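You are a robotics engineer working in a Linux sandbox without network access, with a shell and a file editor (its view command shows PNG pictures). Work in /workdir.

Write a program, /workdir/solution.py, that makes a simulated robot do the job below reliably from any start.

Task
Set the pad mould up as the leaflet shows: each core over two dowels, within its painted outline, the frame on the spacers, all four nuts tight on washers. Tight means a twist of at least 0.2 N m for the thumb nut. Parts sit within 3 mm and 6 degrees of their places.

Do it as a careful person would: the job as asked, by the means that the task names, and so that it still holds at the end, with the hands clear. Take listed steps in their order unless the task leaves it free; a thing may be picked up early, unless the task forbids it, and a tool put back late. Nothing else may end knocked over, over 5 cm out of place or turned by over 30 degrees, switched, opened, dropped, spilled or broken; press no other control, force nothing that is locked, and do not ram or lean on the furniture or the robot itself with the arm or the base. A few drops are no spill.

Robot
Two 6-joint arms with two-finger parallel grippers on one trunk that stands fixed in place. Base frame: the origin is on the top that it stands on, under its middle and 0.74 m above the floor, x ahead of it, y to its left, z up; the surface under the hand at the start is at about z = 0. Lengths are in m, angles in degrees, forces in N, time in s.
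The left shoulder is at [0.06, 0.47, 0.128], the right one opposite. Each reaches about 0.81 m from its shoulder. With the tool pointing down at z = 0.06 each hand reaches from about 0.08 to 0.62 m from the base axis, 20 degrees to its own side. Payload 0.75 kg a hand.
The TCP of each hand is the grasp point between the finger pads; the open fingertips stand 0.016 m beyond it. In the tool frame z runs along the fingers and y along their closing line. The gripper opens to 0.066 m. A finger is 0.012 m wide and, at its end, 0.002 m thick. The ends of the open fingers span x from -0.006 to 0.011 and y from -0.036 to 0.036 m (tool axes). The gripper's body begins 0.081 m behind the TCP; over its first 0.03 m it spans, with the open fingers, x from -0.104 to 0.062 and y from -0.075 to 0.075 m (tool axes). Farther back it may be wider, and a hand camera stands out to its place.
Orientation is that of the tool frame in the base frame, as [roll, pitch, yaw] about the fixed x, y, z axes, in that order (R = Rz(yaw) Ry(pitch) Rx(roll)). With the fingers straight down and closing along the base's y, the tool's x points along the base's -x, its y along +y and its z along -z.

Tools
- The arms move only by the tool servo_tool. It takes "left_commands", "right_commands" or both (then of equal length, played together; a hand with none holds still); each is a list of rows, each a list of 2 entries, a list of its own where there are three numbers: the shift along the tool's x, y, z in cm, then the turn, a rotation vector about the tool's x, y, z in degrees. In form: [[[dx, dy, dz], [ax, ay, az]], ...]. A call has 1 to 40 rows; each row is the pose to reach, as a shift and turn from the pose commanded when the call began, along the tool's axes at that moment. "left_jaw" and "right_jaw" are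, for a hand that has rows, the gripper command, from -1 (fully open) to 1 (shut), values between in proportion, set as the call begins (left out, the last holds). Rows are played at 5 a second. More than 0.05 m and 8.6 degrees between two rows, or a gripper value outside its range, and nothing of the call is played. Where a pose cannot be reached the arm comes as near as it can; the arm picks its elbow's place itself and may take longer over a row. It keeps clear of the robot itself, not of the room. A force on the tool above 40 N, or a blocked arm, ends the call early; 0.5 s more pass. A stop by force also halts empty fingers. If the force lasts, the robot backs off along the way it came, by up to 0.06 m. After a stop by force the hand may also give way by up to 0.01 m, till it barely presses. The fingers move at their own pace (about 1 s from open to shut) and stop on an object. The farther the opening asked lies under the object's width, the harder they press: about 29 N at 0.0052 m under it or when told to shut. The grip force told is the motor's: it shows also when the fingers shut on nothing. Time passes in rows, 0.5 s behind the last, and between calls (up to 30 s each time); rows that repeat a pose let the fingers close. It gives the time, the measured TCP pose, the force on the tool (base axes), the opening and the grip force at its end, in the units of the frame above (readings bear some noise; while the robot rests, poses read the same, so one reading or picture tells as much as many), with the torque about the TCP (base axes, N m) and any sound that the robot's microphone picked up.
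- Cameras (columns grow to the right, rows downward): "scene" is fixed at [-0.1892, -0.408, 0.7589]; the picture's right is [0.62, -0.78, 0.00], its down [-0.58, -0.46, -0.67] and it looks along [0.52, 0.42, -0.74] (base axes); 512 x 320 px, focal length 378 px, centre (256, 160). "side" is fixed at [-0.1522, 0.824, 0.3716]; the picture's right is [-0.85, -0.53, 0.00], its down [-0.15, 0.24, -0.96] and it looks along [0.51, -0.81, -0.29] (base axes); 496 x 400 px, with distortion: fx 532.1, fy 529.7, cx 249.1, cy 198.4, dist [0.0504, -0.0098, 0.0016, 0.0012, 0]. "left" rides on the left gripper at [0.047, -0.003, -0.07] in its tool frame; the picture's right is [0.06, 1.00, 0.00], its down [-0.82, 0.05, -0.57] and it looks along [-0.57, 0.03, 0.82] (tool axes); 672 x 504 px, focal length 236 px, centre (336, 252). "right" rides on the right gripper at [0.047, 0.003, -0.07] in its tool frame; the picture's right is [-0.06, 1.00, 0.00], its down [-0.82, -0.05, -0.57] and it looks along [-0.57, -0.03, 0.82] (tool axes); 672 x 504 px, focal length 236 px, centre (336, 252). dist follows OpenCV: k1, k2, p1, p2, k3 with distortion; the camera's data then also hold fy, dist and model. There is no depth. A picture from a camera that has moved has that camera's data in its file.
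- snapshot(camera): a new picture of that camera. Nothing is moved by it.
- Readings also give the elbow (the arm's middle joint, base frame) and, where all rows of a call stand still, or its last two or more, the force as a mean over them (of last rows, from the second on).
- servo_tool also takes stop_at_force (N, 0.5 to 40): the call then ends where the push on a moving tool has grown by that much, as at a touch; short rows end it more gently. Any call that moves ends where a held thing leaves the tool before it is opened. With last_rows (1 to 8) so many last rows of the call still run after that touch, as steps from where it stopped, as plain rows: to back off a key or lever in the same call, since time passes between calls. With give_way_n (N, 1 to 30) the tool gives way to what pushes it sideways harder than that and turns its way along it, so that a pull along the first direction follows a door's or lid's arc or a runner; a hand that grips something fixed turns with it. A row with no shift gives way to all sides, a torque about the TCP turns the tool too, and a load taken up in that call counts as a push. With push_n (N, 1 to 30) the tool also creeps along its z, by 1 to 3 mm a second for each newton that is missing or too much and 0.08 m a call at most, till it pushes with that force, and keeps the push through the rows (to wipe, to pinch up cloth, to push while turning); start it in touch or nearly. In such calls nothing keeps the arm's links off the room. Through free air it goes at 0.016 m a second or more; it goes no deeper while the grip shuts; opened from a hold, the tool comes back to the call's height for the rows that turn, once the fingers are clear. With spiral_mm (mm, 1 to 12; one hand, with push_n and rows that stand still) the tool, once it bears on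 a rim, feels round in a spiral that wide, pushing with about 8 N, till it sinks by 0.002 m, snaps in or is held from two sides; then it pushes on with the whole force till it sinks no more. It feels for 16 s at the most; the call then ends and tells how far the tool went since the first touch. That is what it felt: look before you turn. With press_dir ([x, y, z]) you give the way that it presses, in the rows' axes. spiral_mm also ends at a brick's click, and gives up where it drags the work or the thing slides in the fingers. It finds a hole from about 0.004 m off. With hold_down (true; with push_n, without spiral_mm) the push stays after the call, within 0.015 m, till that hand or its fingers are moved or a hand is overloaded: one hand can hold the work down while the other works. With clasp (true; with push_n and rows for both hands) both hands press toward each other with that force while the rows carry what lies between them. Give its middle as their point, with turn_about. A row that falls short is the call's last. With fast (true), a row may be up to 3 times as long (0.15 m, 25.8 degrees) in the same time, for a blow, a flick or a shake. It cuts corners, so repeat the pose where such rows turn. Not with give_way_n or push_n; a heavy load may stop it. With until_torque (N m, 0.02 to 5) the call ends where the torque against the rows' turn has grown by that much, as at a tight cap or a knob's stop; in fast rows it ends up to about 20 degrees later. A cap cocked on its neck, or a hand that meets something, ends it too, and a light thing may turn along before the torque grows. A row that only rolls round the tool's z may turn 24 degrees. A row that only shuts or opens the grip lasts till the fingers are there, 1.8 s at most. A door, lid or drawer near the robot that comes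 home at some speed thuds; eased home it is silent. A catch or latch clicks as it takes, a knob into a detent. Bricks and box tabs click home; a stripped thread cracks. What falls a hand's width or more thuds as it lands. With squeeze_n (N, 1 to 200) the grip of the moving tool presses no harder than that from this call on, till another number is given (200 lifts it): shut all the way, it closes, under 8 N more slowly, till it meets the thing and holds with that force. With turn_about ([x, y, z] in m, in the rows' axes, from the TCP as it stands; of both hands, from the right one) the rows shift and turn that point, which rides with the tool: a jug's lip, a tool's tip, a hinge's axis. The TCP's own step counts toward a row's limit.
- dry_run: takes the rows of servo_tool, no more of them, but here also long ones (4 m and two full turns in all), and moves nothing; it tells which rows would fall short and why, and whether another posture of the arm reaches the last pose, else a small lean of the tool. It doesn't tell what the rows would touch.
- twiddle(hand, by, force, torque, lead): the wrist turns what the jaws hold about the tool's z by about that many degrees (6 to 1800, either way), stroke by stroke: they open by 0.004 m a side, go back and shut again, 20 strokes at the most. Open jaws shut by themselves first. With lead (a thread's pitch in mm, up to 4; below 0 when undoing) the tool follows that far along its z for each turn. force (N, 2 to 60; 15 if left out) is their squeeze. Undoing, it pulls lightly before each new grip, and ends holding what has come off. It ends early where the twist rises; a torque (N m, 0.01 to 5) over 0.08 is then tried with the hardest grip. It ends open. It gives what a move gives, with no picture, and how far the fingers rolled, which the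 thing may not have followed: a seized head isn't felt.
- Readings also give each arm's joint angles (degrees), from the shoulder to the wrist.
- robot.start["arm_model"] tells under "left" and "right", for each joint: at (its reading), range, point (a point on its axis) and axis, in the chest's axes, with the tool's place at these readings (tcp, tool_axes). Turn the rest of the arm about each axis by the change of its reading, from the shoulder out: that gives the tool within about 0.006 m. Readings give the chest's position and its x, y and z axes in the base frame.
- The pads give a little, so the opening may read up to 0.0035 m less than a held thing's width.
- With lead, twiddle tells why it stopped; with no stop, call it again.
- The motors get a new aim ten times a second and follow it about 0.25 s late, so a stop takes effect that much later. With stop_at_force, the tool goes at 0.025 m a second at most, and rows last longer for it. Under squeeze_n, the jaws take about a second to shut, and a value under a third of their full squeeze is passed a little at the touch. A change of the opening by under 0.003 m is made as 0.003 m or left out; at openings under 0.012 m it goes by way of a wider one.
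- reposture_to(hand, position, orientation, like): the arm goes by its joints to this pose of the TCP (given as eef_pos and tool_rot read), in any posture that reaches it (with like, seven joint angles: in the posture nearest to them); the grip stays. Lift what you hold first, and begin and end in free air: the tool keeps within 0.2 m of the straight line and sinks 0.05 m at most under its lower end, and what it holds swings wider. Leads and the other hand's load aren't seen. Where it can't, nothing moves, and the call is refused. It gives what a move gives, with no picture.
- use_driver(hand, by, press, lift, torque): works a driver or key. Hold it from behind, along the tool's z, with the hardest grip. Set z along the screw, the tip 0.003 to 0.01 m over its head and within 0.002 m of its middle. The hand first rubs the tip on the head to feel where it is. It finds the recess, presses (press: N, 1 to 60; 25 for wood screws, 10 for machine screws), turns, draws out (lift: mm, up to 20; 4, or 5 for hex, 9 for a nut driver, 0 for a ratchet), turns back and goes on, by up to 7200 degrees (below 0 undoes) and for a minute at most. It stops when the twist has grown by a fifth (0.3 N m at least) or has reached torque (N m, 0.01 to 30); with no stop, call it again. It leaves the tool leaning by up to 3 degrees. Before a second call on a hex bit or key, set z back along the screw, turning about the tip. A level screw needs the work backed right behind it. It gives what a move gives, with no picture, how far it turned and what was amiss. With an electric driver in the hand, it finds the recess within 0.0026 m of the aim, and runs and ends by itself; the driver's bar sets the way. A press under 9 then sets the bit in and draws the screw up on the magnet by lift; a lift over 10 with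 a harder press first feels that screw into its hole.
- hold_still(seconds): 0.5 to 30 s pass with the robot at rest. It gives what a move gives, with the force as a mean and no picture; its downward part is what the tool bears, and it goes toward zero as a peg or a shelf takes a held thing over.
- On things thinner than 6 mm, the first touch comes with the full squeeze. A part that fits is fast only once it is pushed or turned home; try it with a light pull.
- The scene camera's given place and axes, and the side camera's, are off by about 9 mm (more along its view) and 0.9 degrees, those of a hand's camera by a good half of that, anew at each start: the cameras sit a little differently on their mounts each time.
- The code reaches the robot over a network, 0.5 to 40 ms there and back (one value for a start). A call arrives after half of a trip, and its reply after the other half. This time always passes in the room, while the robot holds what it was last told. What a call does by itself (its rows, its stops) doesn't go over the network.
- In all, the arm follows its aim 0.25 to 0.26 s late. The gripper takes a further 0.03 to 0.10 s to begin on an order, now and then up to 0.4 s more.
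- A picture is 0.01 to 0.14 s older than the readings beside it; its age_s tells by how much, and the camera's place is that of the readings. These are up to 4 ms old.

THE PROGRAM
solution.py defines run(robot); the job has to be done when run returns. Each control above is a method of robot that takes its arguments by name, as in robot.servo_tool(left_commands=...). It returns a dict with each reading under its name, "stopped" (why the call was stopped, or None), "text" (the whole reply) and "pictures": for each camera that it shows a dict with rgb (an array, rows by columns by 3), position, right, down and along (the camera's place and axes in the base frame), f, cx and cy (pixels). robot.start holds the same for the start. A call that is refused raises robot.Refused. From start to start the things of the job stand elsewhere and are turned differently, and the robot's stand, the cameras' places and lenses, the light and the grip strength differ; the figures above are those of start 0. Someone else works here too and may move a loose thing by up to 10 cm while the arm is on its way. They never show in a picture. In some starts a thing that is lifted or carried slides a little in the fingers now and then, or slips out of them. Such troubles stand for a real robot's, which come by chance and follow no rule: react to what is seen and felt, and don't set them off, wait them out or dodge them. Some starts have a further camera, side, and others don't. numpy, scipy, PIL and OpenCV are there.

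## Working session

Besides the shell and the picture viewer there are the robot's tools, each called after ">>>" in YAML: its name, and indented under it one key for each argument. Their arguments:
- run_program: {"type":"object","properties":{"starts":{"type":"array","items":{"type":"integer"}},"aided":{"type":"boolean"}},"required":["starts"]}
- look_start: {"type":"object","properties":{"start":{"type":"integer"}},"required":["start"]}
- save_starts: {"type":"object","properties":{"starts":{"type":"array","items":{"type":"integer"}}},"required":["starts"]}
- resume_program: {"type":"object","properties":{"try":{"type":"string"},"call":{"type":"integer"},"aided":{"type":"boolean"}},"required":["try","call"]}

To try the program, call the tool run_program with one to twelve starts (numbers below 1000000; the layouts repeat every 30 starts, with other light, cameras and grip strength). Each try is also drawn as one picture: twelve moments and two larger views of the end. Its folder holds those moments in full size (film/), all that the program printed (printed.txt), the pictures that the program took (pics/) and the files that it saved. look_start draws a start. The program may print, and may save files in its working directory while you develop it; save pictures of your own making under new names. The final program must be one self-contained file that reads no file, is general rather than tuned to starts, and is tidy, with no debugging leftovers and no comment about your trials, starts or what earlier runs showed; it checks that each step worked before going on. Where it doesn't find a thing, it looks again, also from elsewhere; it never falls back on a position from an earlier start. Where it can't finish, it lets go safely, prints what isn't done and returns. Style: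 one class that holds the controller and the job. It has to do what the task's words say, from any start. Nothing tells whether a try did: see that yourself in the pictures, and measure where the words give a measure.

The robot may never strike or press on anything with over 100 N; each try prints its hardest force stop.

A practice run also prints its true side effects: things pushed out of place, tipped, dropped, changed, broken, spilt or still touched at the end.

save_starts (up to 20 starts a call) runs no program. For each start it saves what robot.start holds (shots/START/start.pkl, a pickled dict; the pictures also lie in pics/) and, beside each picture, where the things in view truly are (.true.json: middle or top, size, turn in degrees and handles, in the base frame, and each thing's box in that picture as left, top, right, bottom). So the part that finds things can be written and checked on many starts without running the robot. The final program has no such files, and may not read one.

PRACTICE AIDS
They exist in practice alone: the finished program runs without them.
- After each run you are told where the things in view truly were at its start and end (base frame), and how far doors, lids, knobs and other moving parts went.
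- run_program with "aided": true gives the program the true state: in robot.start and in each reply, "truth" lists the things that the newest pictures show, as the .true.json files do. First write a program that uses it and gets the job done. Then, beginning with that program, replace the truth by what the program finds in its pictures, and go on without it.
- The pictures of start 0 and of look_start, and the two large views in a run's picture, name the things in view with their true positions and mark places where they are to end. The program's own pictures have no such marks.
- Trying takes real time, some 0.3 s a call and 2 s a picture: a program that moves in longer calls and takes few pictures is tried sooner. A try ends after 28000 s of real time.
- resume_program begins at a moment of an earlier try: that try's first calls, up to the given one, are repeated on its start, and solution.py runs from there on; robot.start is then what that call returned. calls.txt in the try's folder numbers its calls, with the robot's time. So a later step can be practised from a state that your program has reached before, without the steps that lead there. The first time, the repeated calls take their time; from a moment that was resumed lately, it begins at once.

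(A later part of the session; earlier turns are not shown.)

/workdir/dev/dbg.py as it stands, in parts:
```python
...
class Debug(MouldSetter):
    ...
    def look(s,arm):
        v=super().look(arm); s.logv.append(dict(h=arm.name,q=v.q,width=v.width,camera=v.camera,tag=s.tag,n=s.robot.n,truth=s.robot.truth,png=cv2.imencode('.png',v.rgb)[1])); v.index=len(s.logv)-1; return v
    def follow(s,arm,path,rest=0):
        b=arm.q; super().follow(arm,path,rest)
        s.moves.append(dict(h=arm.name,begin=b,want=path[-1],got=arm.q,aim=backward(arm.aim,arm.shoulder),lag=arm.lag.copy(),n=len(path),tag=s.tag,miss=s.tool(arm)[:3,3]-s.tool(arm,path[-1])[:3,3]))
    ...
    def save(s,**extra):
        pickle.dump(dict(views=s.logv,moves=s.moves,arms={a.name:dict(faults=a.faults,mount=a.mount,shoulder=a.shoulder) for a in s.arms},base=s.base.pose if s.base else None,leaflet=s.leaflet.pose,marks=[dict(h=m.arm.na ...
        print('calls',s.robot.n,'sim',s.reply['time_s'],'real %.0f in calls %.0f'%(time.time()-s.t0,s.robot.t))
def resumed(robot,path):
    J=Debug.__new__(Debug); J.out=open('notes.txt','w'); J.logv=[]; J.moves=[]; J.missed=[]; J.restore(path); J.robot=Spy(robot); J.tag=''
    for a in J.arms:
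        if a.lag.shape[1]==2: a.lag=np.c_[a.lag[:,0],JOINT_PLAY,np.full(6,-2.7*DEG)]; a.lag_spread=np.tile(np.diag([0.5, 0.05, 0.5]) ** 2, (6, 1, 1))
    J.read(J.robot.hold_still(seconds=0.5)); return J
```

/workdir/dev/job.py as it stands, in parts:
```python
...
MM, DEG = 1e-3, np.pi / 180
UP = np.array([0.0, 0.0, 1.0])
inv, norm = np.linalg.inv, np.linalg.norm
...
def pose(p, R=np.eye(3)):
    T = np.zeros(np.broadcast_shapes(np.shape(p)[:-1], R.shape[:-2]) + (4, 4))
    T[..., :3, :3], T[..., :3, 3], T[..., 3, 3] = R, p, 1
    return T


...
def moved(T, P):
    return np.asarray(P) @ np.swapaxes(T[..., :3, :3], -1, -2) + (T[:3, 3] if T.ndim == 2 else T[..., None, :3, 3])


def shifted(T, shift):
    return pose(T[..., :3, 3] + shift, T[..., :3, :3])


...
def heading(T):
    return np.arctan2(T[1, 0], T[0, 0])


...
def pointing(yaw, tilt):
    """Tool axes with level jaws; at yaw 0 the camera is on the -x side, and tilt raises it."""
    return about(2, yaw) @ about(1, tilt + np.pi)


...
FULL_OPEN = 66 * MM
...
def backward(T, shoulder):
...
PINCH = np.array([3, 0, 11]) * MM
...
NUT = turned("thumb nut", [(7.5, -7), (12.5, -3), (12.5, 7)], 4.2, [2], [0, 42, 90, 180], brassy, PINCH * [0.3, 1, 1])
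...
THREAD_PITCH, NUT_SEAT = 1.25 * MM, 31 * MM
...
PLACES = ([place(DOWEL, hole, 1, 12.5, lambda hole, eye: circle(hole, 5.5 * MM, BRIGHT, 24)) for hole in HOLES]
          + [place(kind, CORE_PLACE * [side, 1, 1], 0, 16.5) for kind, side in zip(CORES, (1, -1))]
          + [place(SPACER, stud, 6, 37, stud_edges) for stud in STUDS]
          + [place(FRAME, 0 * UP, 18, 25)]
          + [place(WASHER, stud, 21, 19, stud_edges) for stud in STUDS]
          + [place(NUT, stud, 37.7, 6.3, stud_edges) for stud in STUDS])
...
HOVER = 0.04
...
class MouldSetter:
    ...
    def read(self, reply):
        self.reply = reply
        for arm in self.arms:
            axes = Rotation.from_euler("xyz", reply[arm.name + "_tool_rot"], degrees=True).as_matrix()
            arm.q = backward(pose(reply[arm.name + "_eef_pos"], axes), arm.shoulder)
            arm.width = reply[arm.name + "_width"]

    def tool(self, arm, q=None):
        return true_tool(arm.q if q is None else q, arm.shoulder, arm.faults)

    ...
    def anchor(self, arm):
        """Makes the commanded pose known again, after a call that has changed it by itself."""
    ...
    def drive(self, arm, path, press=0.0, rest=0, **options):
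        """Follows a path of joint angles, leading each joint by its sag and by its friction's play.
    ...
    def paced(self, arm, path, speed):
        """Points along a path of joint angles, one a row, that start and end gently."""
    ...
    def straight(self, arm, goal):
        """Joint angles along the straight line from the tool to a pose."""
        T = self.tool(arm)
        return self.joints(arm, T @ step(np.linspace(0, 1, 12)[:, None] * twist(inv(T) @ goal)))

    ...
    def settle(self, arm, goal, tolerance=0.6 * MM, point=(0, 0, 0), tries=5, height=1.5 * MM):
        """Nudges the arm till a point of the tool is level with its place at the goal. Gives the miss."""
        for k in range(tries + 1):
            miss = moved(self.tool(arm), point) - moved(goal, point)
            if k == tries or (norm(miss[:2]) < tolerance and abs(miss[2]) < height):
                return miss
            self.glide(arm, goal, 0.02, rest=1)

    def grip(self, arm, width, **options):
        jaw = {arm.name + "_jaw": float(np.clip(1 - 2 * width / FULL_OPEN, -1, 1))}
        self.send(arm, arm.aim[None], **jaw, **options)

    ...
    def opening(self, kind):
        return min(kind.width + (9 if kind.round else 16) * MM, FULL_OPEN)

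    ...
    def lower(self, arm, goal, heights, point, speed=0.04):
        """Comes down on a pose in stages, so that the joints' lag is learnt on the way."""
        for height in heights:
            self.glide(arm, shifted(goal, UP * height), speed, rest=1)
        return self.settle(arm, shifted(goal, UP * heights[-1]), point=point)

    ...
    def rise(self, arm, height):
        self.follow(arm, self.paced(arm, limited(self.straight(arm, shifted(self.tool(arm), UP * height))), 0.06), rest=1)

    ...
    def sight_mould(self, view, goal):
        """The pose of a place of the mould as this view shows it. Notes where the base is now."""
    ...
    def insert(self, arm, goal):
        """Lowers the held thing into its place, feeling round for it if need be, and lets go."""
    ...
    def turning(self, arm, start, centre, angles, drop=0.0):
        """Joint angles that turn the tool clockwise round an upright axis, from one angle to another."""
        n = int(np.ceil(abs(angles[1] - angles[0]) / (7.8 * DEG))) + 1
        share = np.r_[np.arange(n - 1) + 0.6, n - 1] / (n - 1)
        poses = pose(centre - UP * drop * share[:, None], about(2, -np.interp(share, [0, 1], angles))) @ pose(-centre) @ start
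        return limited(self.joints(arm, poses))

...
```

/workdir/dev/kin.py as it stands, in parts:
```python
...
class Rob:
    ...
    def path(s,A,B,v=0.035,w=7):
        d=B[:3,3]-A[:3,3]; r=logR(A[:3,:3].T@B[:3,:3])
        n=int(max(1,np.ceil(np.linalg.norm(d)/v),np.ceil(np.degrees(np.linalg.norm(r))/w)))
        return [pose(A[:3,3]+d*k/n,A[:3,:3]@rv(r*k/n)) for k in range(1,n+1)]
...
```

```bash
cd /workdir; awk '/STATE p9/{f=1} f' runs/022_start2/notes.txt | grep -v "sink\|mould \|guide" | cut -c1-130 | head -150; ls runs/022_start2
```

```text
415 STATE p9.pkl
415 PICK clamp frame left [407.4 396.5 14. ] tilt 0 
417   relocate clamp frame 0.82 [-0.2 -0.1 -0.8]
422   at grasp [0.1 0.3 0.3] width 11.8
423   in hand 0.76 [ 0.  0.  0.1 -0.  0.  0. ] w 11.8
426   in hand 0.75 [-0.  0.  0.  0. -0.1 -0. ] w 11.8
440   over [0. 0. 0.] [0.3 0.3 1. ]
446   seated clamp frame 0.77 [0. 0. 0. 0. 0. 0.]
446 STATE p10.pkl
446 PICK washer left [ 331.5 -116.8  18. ] tilt 20 
448   relocate washer 0.52 [-0.3 1. -0. ]
459   at grasp [ 0.1 -0.5 0.8] width 20.7
460   in hand 0.93 [-0.3 -0.  0. -0.  0.8 0. ] w 20.7
463   in hand 0.89 [ 0.1 -0.  0. -0.  0.2 0. ] w 20.7
472   over [0. 0. 0.] [ 0.4 0.3 -0.5]
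478   seated washer 0.56 [-0. -0.  1. -0.1 0.  0. ]
478 STATE p11.pkl
478 PICK washer right [ 335.2 -279.  18. ] tilt 0 
482   relocate washer 0.47 [-0.4 -0.1 0. ]
492   at grasp [ 0.2 -0.1 0.4] width 21.2
493   in hand 0.68 [-0.3 -0. -0.1 0. -0.2 -0. ] w 21.2
496   in hand 0.64 [ 0. -0. -0.1 0. -0. -0. ] w 21.2
501   over [0. 0. 0.] [-0.3 0.3 -0.5]
507   seated washer 0.47 [ 0.1 -0.2 -0.1 0.2 0. -0. ]
507 STATE p12.pkl
507 PICK washer right [ 334. -225.  18.] tilt 5 
509   relocate washer 0.49 [-0.3 -0.  0. ]
518   at grasp [ 0.5 -1.1 -0.3] width 22.0
519   in hand 0.63 [-0.3 -0. -0. -0.  0.2 -0. ] w 22.0
522   slide? 0.58 0.66 [ 0.5 -0. -0.5 0. -1.8 0. ]
522   in hand 0.58 [ 0.3 -0. -0.2 0. -0.8 0. ] w 22.0
527   over [0. 0. 0.] [ 0.1 0.3 -1.4]
533   seated washer 0.62 [-0.1 -0.2 -1.6 -0.  0.  0. ]
533 STATE p13.pkl
533 PICK washer right [ 332.7 -170.8  18. ] tilt 0 [370.  0.  3.]
535   relocate washer 0.48 [-0.3 -0.2 0. ]
545   at grasp [-0.3 0.3 -0.4] width 22.1
546   in hand 0.70 [-0.1 -0. -0.1 0. -0.3 -0. ] w 22.1
549   slide? 0.50 0.52 [-0.1 0. -0. -0.  1.5 0. ]
549   in hand 0.50 [-0.1 0.  0. -0.  0.8 0. ] w 22.1
558 PICK washer left [368.9 -1.3  3. ] tilt 0 
561   relocate washer 0.53 [ 0.4 0.3 -0. ]
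573   at grasp [ 0.8 -0.6 0.1] width 20.6
574   in hand 0.61 [-0.3 -0. -0.1 -0. -0.4 -0. ] w 20.6
577   slide? 0.58 0.63 [ 1.7 -0. -3.  0.  5.9 -0. ]
577   in hand 0.58 [ 0.4 -0. -0.1 0. -0.4 -0. ] w 20.6
586   over [0. 0. 0.] [-0.8 0.1 -0.1]
592   seated washer 0.59 [-0.3 -0.4 1.8 0.2 -0.1 0. ]
592 STATE p14.pkl
592 PICK thumb nut left [ 230.7 -135.  15. ] tilt 15 
594   relocate thumb nut 0.41 [0.1 1.2 0. ]
604   at grasp [0.5 0.9 0.4] width 24.6
605   in hand 0.79 [-0.  0. -0. -0.  0.4 0. ] w 24.6
608   in hand 0.94 [ 0.1 -0. -0. -0.  0.5 0. ] w 24.6
622   over [0. 0. 0.] [0.6 1. 0.4]
627   seated thumb nut 0.70 [ 0.1 -0.2 2.2 0.2 -0.  0. ]
627 TIGHTEN left tilt 0 sweep 270
629   seated thumb nut 0.78 [-0.1 -0.6 8.6 0.3 -0.5 0. ]
635   stroke [0.4 0.3 0.3] h 6.7 turned 269 [-0.2, 0.06, 0.22] w 24.5 
639   stroke [-0.  0.1 -0.2] h 5.8 turned 270 [0.07, -0.17, 0.07] w 24.5 
643   stroke [-0.1 0.9 -0.5] h 4.8 turned 270 [0.05, -0.13, 0.15] w 24.4 
648   stroke [-0.4 0.6 0.3] h 3.9 turned 270 [0.03, -0.1, 0.13] w 24.4 
652   stroke [ 0.6 -0.6 0.3] h 2.9 turned 270 [-0.08, -0.16, 0.1] w 24.4 
656   stroke [ 0.5 0. -0.9] h 2.0 turned 270 [0.0, -0.08, 0.19] w 24.3 
660   stroke [-0.3 0.1 1. ] h 1.1 turned 270 [-0.09, -0.13, 0.12] w 24.3 
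664   stroke [ 0.5 -0.6 0.2] h 0.1 turned 269 [-0.04, -0.2, 0.22] w 24.3 
670   stroke [0.1 0.4 0.2] h 0.0 turned 151 [-0.13, -0.16, -0.03] w 0.0 stopped in row 20 (left hand): the held thing left the too
674   seated thumb nut 0.55 [-0.4 -0.1 -1.3 0.2 -0.4 0. ]
674 STATE p15.pkl
674 PICK thumb nut right [ 253.8 -220.8  15. ] tilt 0 
678   relocate thumb nut 0.45 [-0.1 -0.  0. ]
684   at grasp [-0.3 -0.7 -0.2] width 24.1
685   slide? 0.57 0.60 [ 2.2 -0. -2.4 0.  1.1 0. ]
685   in hand 0.57 [ 0.5 -0. -0. -0. -0.5 0. ] w 24.1
688   in hand 0.77 [ 1.1 0.  0.1 0.  1.1 -0. ] w 24.0
694   over [0. 0. 0.] [-0.1 0.3 0.7]
698   over [0. 0. 0.] [ 0.4 0.2 -0.2]
703   seated thumb nut 0.50 [-0.4 -0.2 1.2 0.2 -0.2 0. ]
703 TIGHTEN right tilt 0 sweep 270
705   seated thumb nut 0.49 [-0.4 -0.2 10.6 0. -0.3 0. ]
716   stroke [ 0.5 -0.4 0. ] h 6.7 turned 269 [-0.17, 0.08, 0.16] w 24.6 
723   stroke [-0.1 -1.7 -1.4] h 5.8 turned 270 [-0.15, 0.08, 0.16] w 24.4 
730   stroke [-0.7 -1.1 -0.4] h 4.8 turned 270 [-0.19, 0.08, 0.16] w 24.1 
734   stroke [ 0.3 0.7 -0.5] h 3.9 turned 269 [-0.2, 0.12, 0.1] w 24.0 
738   stroke [ 0.  0.3 -0.3] h 2.9 turned 269 [-0.2, 0.08, 0.15] w 24.0 
742   stroke [ 0. -0. -1.] h 2.0 turned 269 [-0.17, 0.11, 0.14] w 24.0 
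746   stroke [ 0.2 0.8 -1.2] h 1.1 turned 269 [-0.2, 0.07, 0.15] w 24.0 
751   stroke [ 0.9 0.6 -0.6] h 0.1 turned 269 [-0.17, 0.12, 0.15] w 24.0 
756   stroke [0.7 0.8 0.3] h 0.0 turned 139 [-0.06, -0.07, -0.08] w 0.0 stopped in row 19 (right hand): the held thing left the to
760   seated thumb nut 0.62 [-0.2 -0.3 1.7 0.3 -0.2 -0. ]
760 STATE p16.pkl
760 PICK thumb nut right [ 144.6 -289.6  7. ] tilt 10 
762   relocate thumb nut 0.38 [-0.1 0.1 0. ]
768   at grasp [-0.1 0.3 0.5] width 24.5
769   slide? 0.57 0.60 [ 2.6 0. -3.1 0.  2.  0. ]
769   in hand 0.57 [ 0.3 0.  0. -0. -0.1 0. ] w 24.5
772   slide? 0.51 0.72 [ 2.3 0.1 -3.3 -0.  1. -0. ]
772   in hand 0.72 [ 2.3 0.1 -3.3 -0.  1. -0. ] w 24.5
774   in hand 0.76 [-0.1 0.  0. -0.  0.3 0. ] w 24.5
788   over [0. 0. 0.] [-1.2 -2.2 1.5]
792   over [0. 0. 0.] [ 0.1 -0.5 -0.5]
796   over [1.6 0. 0. ] [0.3 0.1 1. ]
801   seated thumb nut 0.22 [-0.2 0.2 -0.7 -0.1 0. -0. ]
801 TIGHTEN left tilt 0 sweep 270
804   seated thumb nut 0.70 [-0.3 0.3 9.2 -0.4 -0.4 -0. ]
816   stroke [ 0.3 0.4 -0.6] h 6.7 turned 269 [0.06, -0.01, 0.14] w 24.6 
823   stroke [-0.3 0.9 -0.9] h 5.8 turned 270 [0.27, -0.08, 0.15] w 24.6 
828   stroke [ 0.5 -0.4 -0.7] h 4.8 turned 270 [0.19, -0.17, 0.14] w 24.6 
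835   stroke [-0.5 -0.6 1.2] h 3.9 turned 270 [0.23, -0.07, 0.13] w 24.0 
842   stroke [-0.1 -0.4 0.8] h 2.9 turned 269 [-0.08, -0.15, 0.17] w 24.0 
849   stroke [ 0.1 1.5 -3.1] h 2.0 turned 269 [0.16, -0.06, 0.16] w 24.0 
856   stroke [ 1.4 -0.4 0.9] h 1.1 turned 269 [0.29, -0.05, 0.12] w 24.0 
860   stroke [ 0.9 -0.4 -0. ] h 0.1 turned 269 [0.23, -0.17, 0.11] w 24.0 
865   stroke [ 0.8 0.7 -0. ] h 0.0 turned 137 [0.01, -0.05, -0.1] w 0.0 stopped in row 19 (left hand): the held thing left the too
869   seated thumb nut 0.57 [-0.5 -0.2 0.5 0.1 -0.5 0. ]
869 STATE p17.pkl
869 PICK thumb nut right [ 115.5 -183.8  7. ] tilt 15 [400. 30.  7.]
872   relocate thumb nut 0.36 [-0.2 -0.1 0. ]
878   at grasp [ 0.6 -0.3 -0.6] width 24.2
879   in hand 0.83 [-0.1 -0. -0.2 -0. -0.7 0. ] w 24.2
882   in hand 0.84 [ 0.3 -0. -0.1 -0. -0.1 0. ] w 24.2
891 PICK thumb nut left [400.1 29.6  7. ] tilt 0 
894   relocate thumb nut 0.32 [0.5 0.7 0. ]
905   at grasp [-0.6 0.2 -1.7] width 24.6
906   in hand 0.62 [-0.1 0. -0.1 -0. -0.5 -0. ] w 24.6
909   slide? 0.55 0.81 [ 1.9 -0. -2.5 -0.  1.7 0. ]
909   in hand 0.81 [ 1.9 -0. -2.5 -0.  1.7 0. ] w 24.6
916   over [0. 0. 0.] [ 0.3 -0.4 1. ]
921   seated thumb nut 0.52 [-0.4 -0.7 2.2 0.6 -0.3 -0. ]
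921 TIGHTEN left tilt 0 sweep 270
923   seated thumb nut 0.72 [-0. -0.3 9.5 0.1 -0.3 0. ]
931   stroke [ 0.2 -0.2 0.3] h 6.7 turned 269 [-0.09, -0.18, 0.1] w 24.0 
936   stroke [-0.  1.2 -0.2] h 5.8 turned 270 [-0.01, 0.01, 0.18] w 24.1 
940   stroke [ 0. -0.8 0.3] h 4.8 turned 269 [-0.06, 0.04, 0.14] w 23.9 
944   stroke [-0.2 0.3 0.5] h 3.9 turned 270 [0.16, -0.15, 0.1] w 24.0 
949   stroke [-0.8 0. -0.6] h 2.9 turned 270 [0.23, 0.1, 0.15] w 23.9 
954   stroke [-0.1 0.3 -0.7] h 2.0 turned 269 [0.24, -0.03, 0.11] w 23.9 
958   stroke [ 0. -0.3 0.7] h 1.1 turned 270 [-0.15, -0.06, 0.15] w 24.0 
963   stroke [-0.5 -0.3 -0.1] h 0.1 turned 270 [0.26, -0.03, 0.13] w 24.0 
968   stroke [-0.5 -0.6 -0.7] h 0.0 turned 131 [-0.14, -0.04, 0.0] w 0.0 stopped in row 18 (left hand): the held thing left the to
972   seated thumb nut 0.54 [ 0.1 -0.5 1.5 0.3 0.1 0. ]
972 STATE p18.pkl
calls.txt
film
film.png
log.pkl
notes.txt
p0.pkl
p1.pkl
p10.pkl
p11.pkl
p12.pkl
p13.pkl
p14.pkl
p15.pkl
p16.pkl
p17.pkl
p18.pkl
p2.pkl
p3.pkl
p4.pkl
p5.pkl
p6.pkl
p7.pkl
p8.pkl
p9.pkl
pics
printed.txt
s0.pkl
solution.py
```

View /workdir/runs/022_start2/film.png

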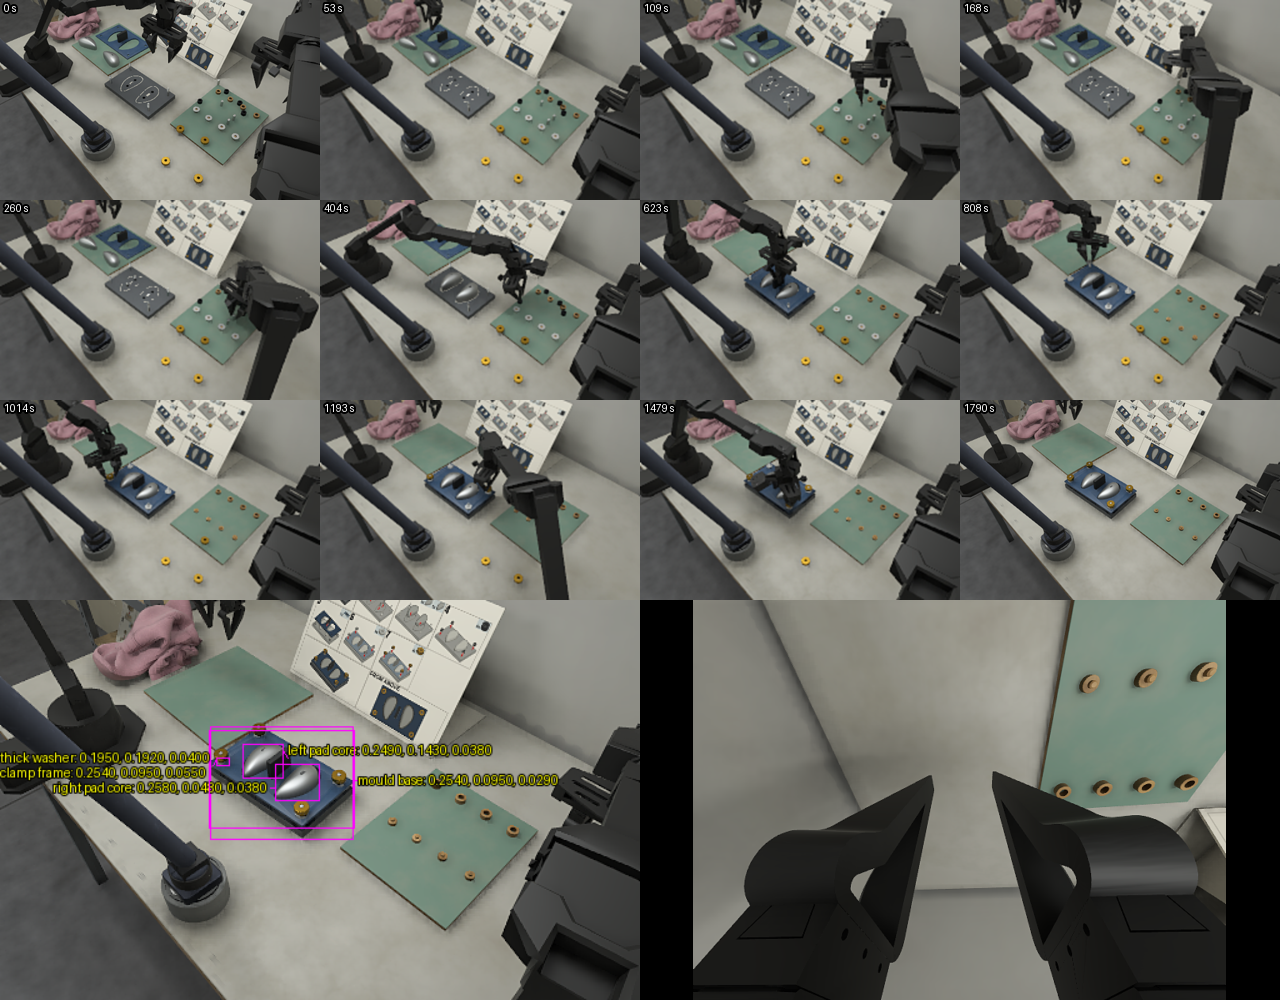

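```bash
cd /workdir; sed -n '660,672p' runs/022_start2/calls.txt | cut -c1-220; cat > solution.py <<'E'
import sys; sys.path.insert(0,'/workdir/dev')
from dbg import *
def run(robot):
    J=resumed(robot,'/workdir/runs/022_start2/p14.pkl'); a=J.left; J.anchor(a)
    goal=PLACES[15]; view=J.look(a)
    print('w',a.width, 'pinch in base', moved(inv(J.base.pose)@J.tool(a),PINCH)/MM)
    seat=J.base.pose@pose(goal.pose[:3,3]*[1,1,0]+UP*NUT_SEAT); start=J.tool(a)
    J.grip(a,0); J.look(a)
    J.drive(a,J.turning(a,start,seat[:3,3],(0,60*DEG)))
    for ang in range(64,170,4):
        ok=J.drive(a,J.turning(a,start,seat[:3,3],((ang-4)*DEG,ang*DEG))[-1:])
        r=J.reply
        print(ang,'%.1f'%((heading(start)-heading(J.tool(a)))%(2*np.pi)/DEG),'lag5 %.2f'%((backward(a.aim,a.shoulder)-a.q)[5]/DEG),r['left_ft_torque'],r['left_wrist_force'],'w %.1f'%(a.width/MM),r['left_finger_force'],(moved(inv(seat)@J.tool(a),PINCH)/MM).round(1))
        if ang%8==0: J.look(a)
        if not ok: break
    J.save()
E
```

```text
660 1004.8 s servo_tool
661 1005.7 s servo_tool
662 1013.6 s servo_tool
663 1014.5 s servo_tool
664 1024.6 s servo_tool
665 1025.5 s servo_tool
666 1033.4 s servo_tool
667 1034.5 s servo_tool
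668 1035.4 s servo_tool
669 1042.2 s servo_tool
670 1042.9 s reposture_to
671 1044.0 s servo_tool
672 1045.9 s servo_tool
```

>>> resume_program:
  try: "022_start2"
  call: 667

```text
start 2: the program ran to its end; ended at 1060 s after 47 calls; force stops 0; side effects: mould nut0 is still touched; picture: runs/023_start2/film.png
truly, at the start (base frame, m): mould base middle [0.251, 0.097, 0.029], turned -87.0 degrees; left pad core middle [0.286, 0.319, 0.026], turned 175.0 degrees; right pad core middle [0.277, 0.476, 0.026], turned 13.0 degrees; clamp frame middle [0.407, 0.395, 0.032], turned -90.0 degrees; dowel pin middle [0.393, -0.232, 0.022], turned 86.0 degrees; spacer sleeve middle [0.373, -0.099, 0.014], turned 10.0 degrees; thick washer middle [0.331, -0.118, 0.018], turned 91.0 degrees; dowel pin middle [0.415, -0.163, 0.022], turned -154.0 degrees; spacer sleeve middle [0.44, -0.24, 0.014], turned 54.0 degrees; thick washer middle [0.333, -0.172, 0.018], turned 91.0 degrees; dowel pin middle [0.365, -0.229, 0.022], turned -171.0 degrees; spacer sleeve middle [0.469, -0.204, 0.014], turned 96.0 degrees; thick washer middle [0.334, -0.226, 0.018], turned 91.0 degrees; dowel pin middle [0.494, -0.087, 0.022], turned -156.0 degrees; spacer sleeve middle [0.482, -0.135, 0.014], turned -28.0 degrees; thick washer middle [0.335, -0.28, 0.018], turned 91.0 degrees
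truly, at the end (base frame, m): mould base middle [0.251, 0.097, 0.029], turned -87.0 degrees; left pad core middle [0.247, 0.145, 0.038], turned -87.0 degrees; right pad core middle [0.253, 0.049, 0.038], turned -87.0 degrees; clamp frame middle [0.251, 0.096, 0.056], turned -87.0 degrees; dowel pin middle [0.278, 0.051, 0.021], turned 80.0 degrees; spacer sleeve middle [0.196, 0.196, 0.026], turned -80.0 degrees; thick washer middle [0.196, 0.196, 0.04], turned -111.0 degrees; dowel pin middle [0.23, 0.141, 0.021], turned -95.0 degrees; spacer sleeve middle [0.306, -0.003, 0.026], turned -11.0 degrees; thick washer middle [0.296, 0.201, 0.04], turned 100.0 degrees; dowel pin middle [0.235, 0.051, 0.021], turned 151.0 degrees; spacer sleeve middle [0.206, -0.008, 0.026], turned -18.0 degrees; thick washer middle [0.206, -0.007, 0.04], turned 5.0 degrees; dowel pin middle [0.272, 0.145, 0.021], turned -109.0 degrees; spacer sleeve middle [0.296, 0.202, 0.026], turned 82.0 degrees; thick washer middle [0.306, -0.003, 0.04], turned 34.0 degrees
w 0.0343 pinch in base [-102.93  -49.99   28.85]
64 63.3 lag5 1.10 [0.06, 0.11, 0.32] [2.4, -6.1, -0.4] w 24.2 20.2 [-1.6  1.4 -4.3]
68 67.7 lag5 0.58 [0.14, -0.05, 0.35] [3.1, -8.4, 0.8] w 24.2 20.5 [-1.4  1.6 -4.3]
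72 71.2 lag5 1.13 [0.03, 0.09, 0.43] [2.5, -4.4, 0.0] w 24.4 19.6 [-1.2  2.2 -4.3]
76 75.4 lag5 0.81 [-0.19, -0.03, 0.4] [0.8, -0.8, -0.4] w 24.6 20.6 [-1.1  1.7 -4.2]
80 79.4 lag5 0.94 [0.08, 0.08, 0.39] [3.4, -5.3, 0.3] w 24.8 20.4 [-0.9  2.4 -4.4]
84 84.1 lag5 0.18 [-0.15, -0.16, 0.24] [0.7, -2.8, 0.2] w 24.6 20.0 [-0.6  1.5 -4.2]
88 87.4 lag5 0.89 [0.02, 0.08, 0.34] [2.5, -4.8, -0.7] w 24.5 19.8 [-0.4  2.  -4.2]
92 91.9 lag5 0.55 [-0.24, -0.12, 0.21] [-1.2, 0.0, 0.7] w 24.2 19.5 [-0.6  1.4 -4.2]
96 95.7 lag5 0.61 [-0.12, -0.08, 0.25] [1.0, -5.4, 0.4] w 24.1 20.2 [-0.4  1.6 -4.2]
100 99.2 lag5 1.15 [0.0, 0.1, 0.43] [2.2, -6.3, 0.4] w 24.2 20.3 [-0.2  1.7 -4.2]
104 103.4 lag5 0.89 [-0.18, -0.14, 0.36] [0.3, -3.5, 0.4] w 24.4 19.8 [-0.2  1.4 -4.2]
108 107.3 lag5 1.08 [0.07, 0.13, 0.35] [3.2, -9.3, 0.1] w 24.6 19.7 [ 0.1  1.6 -4.4]
112 111.4 lag5 0.92 [0.09, 0.07, 0.28] [2.0, -5.9, 0.9] w 24.6 20.1 [ 0.   1.2 -4.4]
116 115.8 lag5 0.41 [-0.22, -0.16, 0.21] [1.1, -4.6, -1.0] w 24.6 20.0 [ 0.1  1.1 -4.3]
120 119.4 lag5 0.93 [0.04, 0.12, 0.27] [2.5, -7.7, 1.0] w 24.4 20.2 [ 0.2  1.  -4.3]
124 123.4 lag5 0.89 [0.05, 0.1, 0.22] [3.7, -7.9, 0.6] w 24.2 19.7 [-0.1  0.7 -4.4]
128 127.4 lag5 0.85 [0.1, 0.02, 0.27] [1.4, -7.1, -0.2] w 24.2 20.4 [ 0.1  0.7 -4.4]
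132 131.4 lag5 0.92 [0.0, 0.04, 0.49] [0.4, -3.8, 0.8] w 24.2 20.1 [-0.3  0.3 -4.5]
136 135.3 lag5 0.98 [-0.12, -0.13, 0.31] [-0.3, -3.5, 0.2] w 24.5 20.3 [-0.2  0.3 -4.5]
140 139.4 lag5 0.98 [-0.13, -0.09, 0.29] [1.2, -6.1, -1.0] w 24.6 20.2 [-0.2  0.2 -4.5]
144 143.5 lag5 0.88 [0.06, -0.03, 0.25] [-1.1, -3.3, 0.3] w 24.8 20.5 [-0.2 -0.1 -4.3]
148 147.5 lag5 1.02 [-0.12, 0.02, 0.26] [0.6, -2.6, -0.4] w 24.6 20.5 [-0.4 -0.3 -4.3]
152 152.3 lag5 0.13 [0.16, -0.01, 0.18] [0.1, -5.7, 0.4] w 24.3 20.4 [-0.3 -0.4 -4.4]
156 155.6 lag5 0.91 [-0.04, -0.02, 0.23] [-0.5, -4.0, -0.5] w 24.2 20.0 [-0.3 -0.3 -4.4]
160 160.0 lag5 0.27 [0.13, 0.09, 0.2] [0.8, -4.8, 0.5] w 24.1 19.9 [-0.3 -0.4 -4.4]
164 163.2 lag5 1.17 [-0.08, -0.12, 0.38] [-0.2, -3.1, 0.2] w 24.3 19.9 [-0.3 -0.4 -4.4]
168 167.3 lag5 1.02 [-0.07, -0.04, 0.29] [-0.8, -2.8, 0.1] w 24.5 20.4 [-0.5 -0.  -4.3]
calls 47 sim 1059.6 real 50 in calls 50
```

```bash
cd /workdir; cat > solution.py <<'E'
import sys; sys.path.insert(0,'/workdir/dev')
from dbg import *
def run(robot):
    J=resumed(robot,'/workdir/runs/022_start2/p14.pkl'); a=J.left; J.anchor(a)
    goal=PLACES[15]; start0=J.tool(a)
    J.rise(a,HOVER); J.grip(a,FULL_OPEN); view=J.look(a)
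    seat=shifted(J.sight_mould(view,goal),UP*(NUT_SEAT-goal.pose[2,3])); print('seat in base',moved(inv(J.base.pose),seat[:3,3])/MM)
    J.grip(a,J.opening(NUT))
    def stance(z,x): return pose(seat[:3,3]+UP*z*MM,pointing(heading(start0)+np.pi,0))@pose(-np.array([x,0,11])*MM)
    J.lower(a,stance(2,1),[0.02,0.012],PINCH)
    def stroke(z,x,tq,sweep=60):
        start=stance(z,x); J.settle(a,start,.8*MM,PINCH,4,.8*MM); J.grip(a,0); w=a.width; b=J.tool(a)
        ok=J.drive(a,J.turning(a,start,seat[:3,3],(0,sweep*DEG)),until_torque=tq); r=J.reply
        t=(heading(b)-heading(J.tool(a))+np.pi)%(2*np.pi)-np.pi
        print('z',z,'x',x,'tq',tq,'turned %.0f'%(t/DEG),'w %.1f %.1f'%(w/MM,a.width/MM),r['left_ft_torque'],(moved(inv(seat)@J.tool(a),PINCH)/MM).round(1))
        J.grip(a,J.opening(NUT)); J.follow(a,J.turning(a,start,seat[:3,3],(t,0)),rest=1)
    stroke(2,1,.15); stroke(2,1,.2); stroke(2,1,.25); stroke(2,1,.3); stroke(2,1,.35)
    stroke(0,1,.25); stroke(0,1,.3); stroke(0,1,.35); stroke(2,3,.25); stroke(2,3,.3)
    J.settle(a,stance(2,1),.8*MM,PINCH,4,.8*MM)
    r=J.robot.twiddle(hand='left',by=60,torque=0.25,lead=1.25); print(r['text'][:400]); J.read(r); J.anchor(a); J.grip(a,J.opening(NUT))
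    J.follow(a,J.paced(a,J.straight(a,stance(2,1)),.08))
    for tq in (.1,.15,.2,.25): stroke(2,1,tq,-20)
    J.save()
E
```

```text
(no output)
```

>>> resume_program:
  try: "022_start2"
  call: 667

```text
start 2: the program ran to its end; ended at 1186 s after 96 calls; force stops 0; side effects: none; picture: runs/024_start2/film.png
truly, at the start (base frame, m): mould base middle [0.251, 0.097, 0.029], turned -87.0 degrees; left pad core middle [0.286, 0.319, 0.026], turned 175.0 degrees; right pad core middle [0.277, 0.476, 0.026], turned 13.0 degrees; clamp frame middle [0.407, 0.395, 0.032], turned -90.0 degrees; dowel pin middle [0.393, -0.232, 0.022], turned 86.0 degrees; spacer sleeve middle [0.373, -0.099, 0.014], turned 10.0 degrees; thick washer middle [0.331, -0.118, 0.018], turned 91.0 degrees; dowel pin middle [0.415, -0.163, 0.022], turned -154.0 degrees; spacer sleeve middle [0.44, -0.24, 0.014], turned 54.0 degrees; thick washer middle [0.333, -0.172, 0.018], turned 91.0 degrees; dowel pin middle [0.365, -0.229, 0.022], turned -171.0 degrees; spacer sleeve middle [0.469, -0.204, 0.014], turned 96.0 degrees; thick washer middle [0.334, -0.226, 0.018], turned 91.0 degrees; dowel pin middle [0.494, -0.087, 0.022], turned -156.0 degrees; spacer sleeve middle [0.482, -0.135, 0.014], turned -28.0 degrees; thick washer middle [0.335, -0.28, 0.018], turned 91.0 degrees
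truly, at the end (base frame, m): mould base middle [0.251, 0.097, 0.029], turned -87.0 degrees; left pad core middle [0.248, 0.145, 0.038], turned -87.0 degrees; right pad core middle [0.253, 0.049, 0.038], turned -87.0 degrees; clamp frame middle [0.251, 0.096, 0.056], turned -87.0 degrees; spacer sleeve middle [0.196, 0.196, 0.026], turned -80.0 degrees; thick washer middle [0.196, 0.196, 0.04], turned -111.0 degrees; thick washer middle [0.296, 0.201, 0.04], turned 100.0 degrees; thick washer middle [0.206, -0.007, 0.04], turned 5.0 degrees; spacer sleeve middle [0.296, 0.202, 0.026], turned 82.0 degrees; thick washer middle [0.306, -0.003, 0.04], turned 34.0 degrees; thumb nut middle [0.196, 0.196, 0.05], turned 83.0 degrees; thumb nut middle [0.116, -0.185, 0.007], turned 135.0 degrees; thumb nut middle [0.145, -0.29, 0.007], turned -35.0 degrees; thumb nut middle [0.254, -0.222, 0.015], turned 96.0 degrees; core board middle [0.355, 0.395, 0.004], turned -90.0 degrees; fittings board middle [0.365, -0.198, 0.01], turned -89.0 degrees
seat in base [-101.97  -50.05   29.28]
14 servo_tool STOPPED stopped in row 9 (left hand): the torque grew by the amount asked; the commanded pose is now the measured one
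z 2 x 1 tq 0.15 turned 59 w 24.3 23.4 [-0.02, 0.21, -0.03] [ 1.9 -8.9  1.6]
z 2 x 1 tq 0.2 turned 60 w 24.1 19.8 [-0.14, -0.05, 0.15] [  2.6 -13.1   2.2]
z 2 x 1 tq 0.25 turned 59 w 24.5 19.5 [-0.24, 0.1, 0.37] [  3.1 -13.1   2. ]
z 2 x 1 tq 0.3 turned 60 w 24.5 19.8 [-0.08, 0.19, 0.36] [  2.7 -13.1   1.6]
z 2 x 1 tq 0.35 turned 60 w 24.5 19.8 [-0.1, -0.06, 0.31] [  2.6 -13.2   2. ]
z 0 x 1 tq 0.25 turned 60 w 24.6 20.5 [-0.13, -0.05, 0.3] [  2.7 -13.1  -0.6]
z 0 x 1 tq 0.3 turned 60 w 24.6 21.1 [-0.04, -0.06, 0.31] [  2.4 -12.4  -0.1]
z 0 x 1 tq 0.35 turned 59 w 24.6 21.0 [-0.15, 0.05, 0.42] [  2.5 -12.2  -0.3]
z 2 x 3 tq 0.25 turned 59 w 24.6 24.6 [0.0, -0.1, 0.22] [-0.8 -0.7  2.5]
z 2 x 3 tq 0.3 turned 59 w 24.6 24.6 [-0.11, 0.01, 0.36] [-0.6 -0.8  1.8]
time_s: 1155.2
left_eef_pos: [0.1892, 0.1936, 0.0633]
left_tool_rot: [-179.7, -1.3, -165.4]
left_wrist_force: [0.8, -3.6, -1.1]
left_mean force: [0.59, -3.9, -1.02]
left_ft_torque: [-0.02, 0.07, 0.01]
left_width: 0.0389
left_finger_force: 0.1
left_joint angles: [64.1, -0.9, 0.0, 124.5, 1.6, 56.4, 77.7]
left_elbow: [0.084, 0.4211, 0.4289]
right_eef_pos: [0.3644, -0.4125, 0.1591]
right_tool_rot: [-1
79 servo_tool STOPPED stopped in row 4 (left hand): the torque grew by the amount asked; the commanded pose is now the measured one
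z 2 x 1 tq 0.1 turned -19 w 24.6 24.0 [0.09, -0.1, 0.04] [ 1.8 -0.4  2. ]
84 servo_tool STOPPED stopped in row 4 (left hand): the torque grew by the amount asked; the commanded pose is now the measured one
z 2 x 1 tq 0.15 turned -18 w 24.6 23.9 [0.18, -0.01, 0.09] [ 2.2 -0.4  1.8]
z 2 x 1 tq 0.2 turned -19 w 24.6 24.0 [0.04, 0.03, -0.33] [ 2.1 -0.3  1.7]
z 2 x 1 tq 0.25 turned -19 w 24.6 24.1 [0.06, 0.08, -0.3] [ 1.5 -0.5  1.6]
calls 96 sim 1186.2 real 131 in calls 131
```

```bash
cd /workdir; cat > solution.py <<'E'
import sys; sys.path.insert(0,'/workdir/dev')
from dbg import *
def run(robot):
    J=resumed(robot,'/workdir/runs/022_start2/p14.pkl'); a=J.left; J.anchor(a)
    goal=PLACES[15]; start0=J.tool(a)
    J.rise(a,HOVER); J.grip(a,FULL_OPEN); view=J.look(a)
    seat=shifted(J.sight_mould(view,goal),UP*(NUT_SEAT-goal.pose[2,3]))
    def yaw():
        J.look(a); return [(t['yaw'],t['centre'][2]) for t in J.robot.truth if 'nut' in t['name'] and t['centre'][2]>.03], len(J.robot.truth)
    print(yaw())
    J.grip(a,J.opening(NUT))
    def stance(z,x): return pose(seat[:3,3]+UP*z*MM,pointing(heading(start0)+np.pi,0))@pose(-np.array([x,0,11])*MM)
    J.lower(a,stance(2,3),[0.02,0.012],PINCH)
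    def stroke(z,x,tq,sweep=48,every=1,press=0,**o):
        start=stance(z,x); J.settle(a,start,.8*MM,PINCH,4,.8*MM); J.grip(a,0); w=a.width; b=J.tool(a)
        ok=J.drive(a,J.turning(a,start,seat[:3,3],(0,sweep*DEG))[::-every][::-1],press,until_torque=tq,**o); r=J.reply
        t=(heading(b)-heading(J.tool(a))+np.pi)%(2*np.pi)-np.pi
        print('z',z,'x',x,'tq',tq,o,'turned %.0f'%(t/DEG),'w %.1f %.1f'%(w/MM,a.width/MM),r['left_ft_torque'][2],(moved(inv(seat)@J.tool(a),PINCH)/MM).round(1),yaw())
        J.grip(a,J.opening(NUT)); J.follow(a,J.turning(a,start,seat[:3,3],(t,0)),rest=1)
    for k in range(3): stroke(2,3,.05,15)
    for tq in (.05,.1,.15,.2,.25): stroke(2,3,tq)
    for z in (0,-1.5,4,6): stroke(z,3,.2)
    stroke(2,4.5,.2); stroke(2,3,.2,48,1,8); stroke(2,3,.25,72,3,fast=True); stroke(2,3,.3,72,3,fast=True)
    J.settle(a,stance(2,1.5),.8*MM,PINCH,4,.8*MM)
    r=J.robot.twiddle(hand='left',by=60,torque=0.3,lead=1.25); print([l for l in r['text'].split('\n') if not l.startswith(('left_','right_','chest'))]); J.read(r); J.anchor(a); print(yaw())
    J.save()
E
```

```text
(no output)
```

>>> resume_program:
  try: "022_start2"
  call: 667
  aided: true

```text
start 2: the program ran to its end; ended at 1190 s after 125 calls; force stops 0; side effects: none; picture: runs/025_start2/film.png
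truly, at the start (base frame, m): mould base middle [0.251, 0.097, 0.029], turned -87.0 degrees; left pad core middle [0.286, 0.319, 0.026], turned 175.0 degrees; right pad core middle [0.277, 0.476, 0.026], turned 13.0 degrees; clamp frame middle [0.407, 0.395, 0.032], turned -90.0 degrees; dowel pin middle [0.393, -0.232, 0.022], turned 86.0 degrees; spacer sleeve middle [0.373, -0.099, 0.014], turned 10.0 degrees; thick washer middle [0.331, -0.118, 0.018], turned 91.0 degrees; dowel pin middle [0.415, -0.163, 0.022], turned -154.0 degrees; spacer sleeve middle [0.44, -0.24, 0.014], turned 54.0 degrees; thick washer middle [0.333, -0.172, 0.018], turned 91.0 degrees; dowel pin middle [0.365, -0.229, 0.022], turned -171.0 degrees; spacer sleeve middle [0.469, -0.204, 0.014], turned 96.0 degrees; thick washer middle [0.334, -0.226, 0.018], turned 91.0 degrees; dowel pin middle [0.494, -0.087, 0.022], turned -156.0 degrees; spacer sleeve middle [0.482, -0.135, 0.014], turned -28.0 degrees; thick washer middle [0.335, -0.28, 0.018], turned 91.0 degrees
truly, at the end (base frame, m): mould base middle [0.251, 0.097, 0.029], turned -87.0 degrees; left pad core middle [0.247, 0.145, 0.038], turned -87.0 degrees; right pad core middle [0.253, 0.049, 0.038], turned -87.0 degrees; clamp frame middle [0.251, 0.096, 0.056], turned -87.0 degrees; spacer sleeve middle [0.196, 0.196, 0.026], turned -80.0 degrees; thick washer middle [0.196, 0.196, 0.04], turned -111.0 degrees; thick washer middle [0.296, 0.201, 0.04], turned 100.0 degrees; thick washer middle [0.206, -0.007, 0.04], turned 5.0 degrees; spacer sleeve middle [0.296, 0.202, 0.026], turned 82.0 degrees; thick washer middle [0.306, -0.003, 0.04], turned 34.0 degrees; thumb nut middle [0.196, 0.196, 0.05], turned 81.0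 degrees; thumb nut middle [0.116, -0.185, 0.007], turned 135.0 degrees; thumb nut middle [0.145, -0.29, 0.007], turned -35.0 degrees; thumb nut middle [0.254, -0.222, 0.015], turned 96.0 degrees; fittings board middle [0.365, -0.198, 0.01], turned -89.0 degrees; core board middle [0.355, 0.395, 0.004], turned -90.0 degrees
([(99.0, 0.05)], 16)
17 servo_tool STOPPED stopped in row 3 (left hand): the torque grew by the amount asked; the commanded pose is now the measured one
z 2 x 3 tq 0.05 {} turned 7 w 24.3 24.2 0.06 [ 0.2 -1.3  2. ] ([(92.0, 0.05)], 16)
23 servo_tool STOPPED stopped in row 3 (left hand): the torque grew by the amount asked; the commanded pose is now the measured one
z 2 x 3 tq 0.05 {} turned 2 w 24.1 24.1 0.02 [-0.2 -0.7  1.7] ([(90.0, 0.05)], 16)
29 servo_tool STOPPED stopped in row 3 (left hand): the torque grew by the amount asked; the commanded pose is now the measured one
z 2 x 3 tq 0.05 {} turned 4 w 24.1 24.1 -0.19 [-1.  -0.6  1.5] ([(89.0, 0.05)], 16)
39 servo_tool STOPPED stopped in row 3 (left hand): the torque grew by the amount asked; the commanded pose is now the measured one
z 2 x 3 tq 0.05 {} turned 9 w 24.2 24.1 0.09 [ 0.6 -1.3  2.4] ([(88.0, 0.05)], 16)
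45 servo_tool STOPPED stopped in row 3 (left hand): the torque grew by the amount asked; the commanded pose is now the measured one
z 2 x 3 tq 0.1 {} turned 6 w 24.3 24.1 -0.06 [ 0.  -0.9  2.2] ([(88.0, 0.05)], 16)
z 2 x 3 tq 0.15 {} turned 47 w 24.3 24.6 0.4 [-1.  -0.6  1.8] ([(87.0, 0.05)], 16)
z 2 x 3 tq 0.2 {} turned 46 w 24.4 24.5 0.39 [-0.2 -1.5  1.8] ([(86.0, 0.05)], 16)
z 2 x 3 tq 0.25 {} turned 46 w 24.4 24.5 0.38 [-0.9 -0.6  1.6] ([(85.0, 0.05)], 16)
z 0 x 3 tq 0.2 {} turned 47 w 24.5 24.5 0.42 [-0.4 -1.1 -1.3] ([(85.0, 0.05)], 16)
76 servo_tool STOPPED stopped in row 8 (left hand): the torque grew by the amount asked; the commanded pose is now the measured one
z -1.5 x 3 tq 0.2 {} turned 43 w 24.5 24.2 -0.04 [-0.6 -0.9 -2.1] ([(84.0, 0.05)], 16)
z 4 x 3 tq 0.2 {} turned 47 w 24.5 24.4 0.32 [-0.2 -1.8  4. ] ([(84.0, 0.05)], 16)
z 6 x 3 tq 0.2 {} turned 47 w 24.5 24.3 0.35 [-1.  -0.3  5.6] ([(83.0, 0.05)], 16)
z 2 x 4.5 tq 0.2 {} turned 47 w 24.6 24.2 0.5 [-3.3  3.3  1.6] ([(82.0, 0.05)], 16)
z 2 x 3 tq 0.2 {} turned 47 w 24.6 24.2 0.39 [ 0.9 -3.5  0.9] ([(82.0, 0.05)], 16)
z 2 x 3 tq 0.25 {'fast': True} turned 71 w 24.6 24.2 0.36 [-1.   1.2  2.3] ([(82.0, 0.05)], 16)
z 2 x 3 tq 0.3 {'fast': True} turned 71 w 24.6 24.3 0.33 [-0.8 -1.3  1.1] ([(81.0, 0.05)], 16)
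['time_s: 1189.1', 'fingers rolled: 60.0', 'strokes: 1']
([(81.0, 0.05)], 16)
calls 125 sim 1189.8 real 163 in calls 163
```

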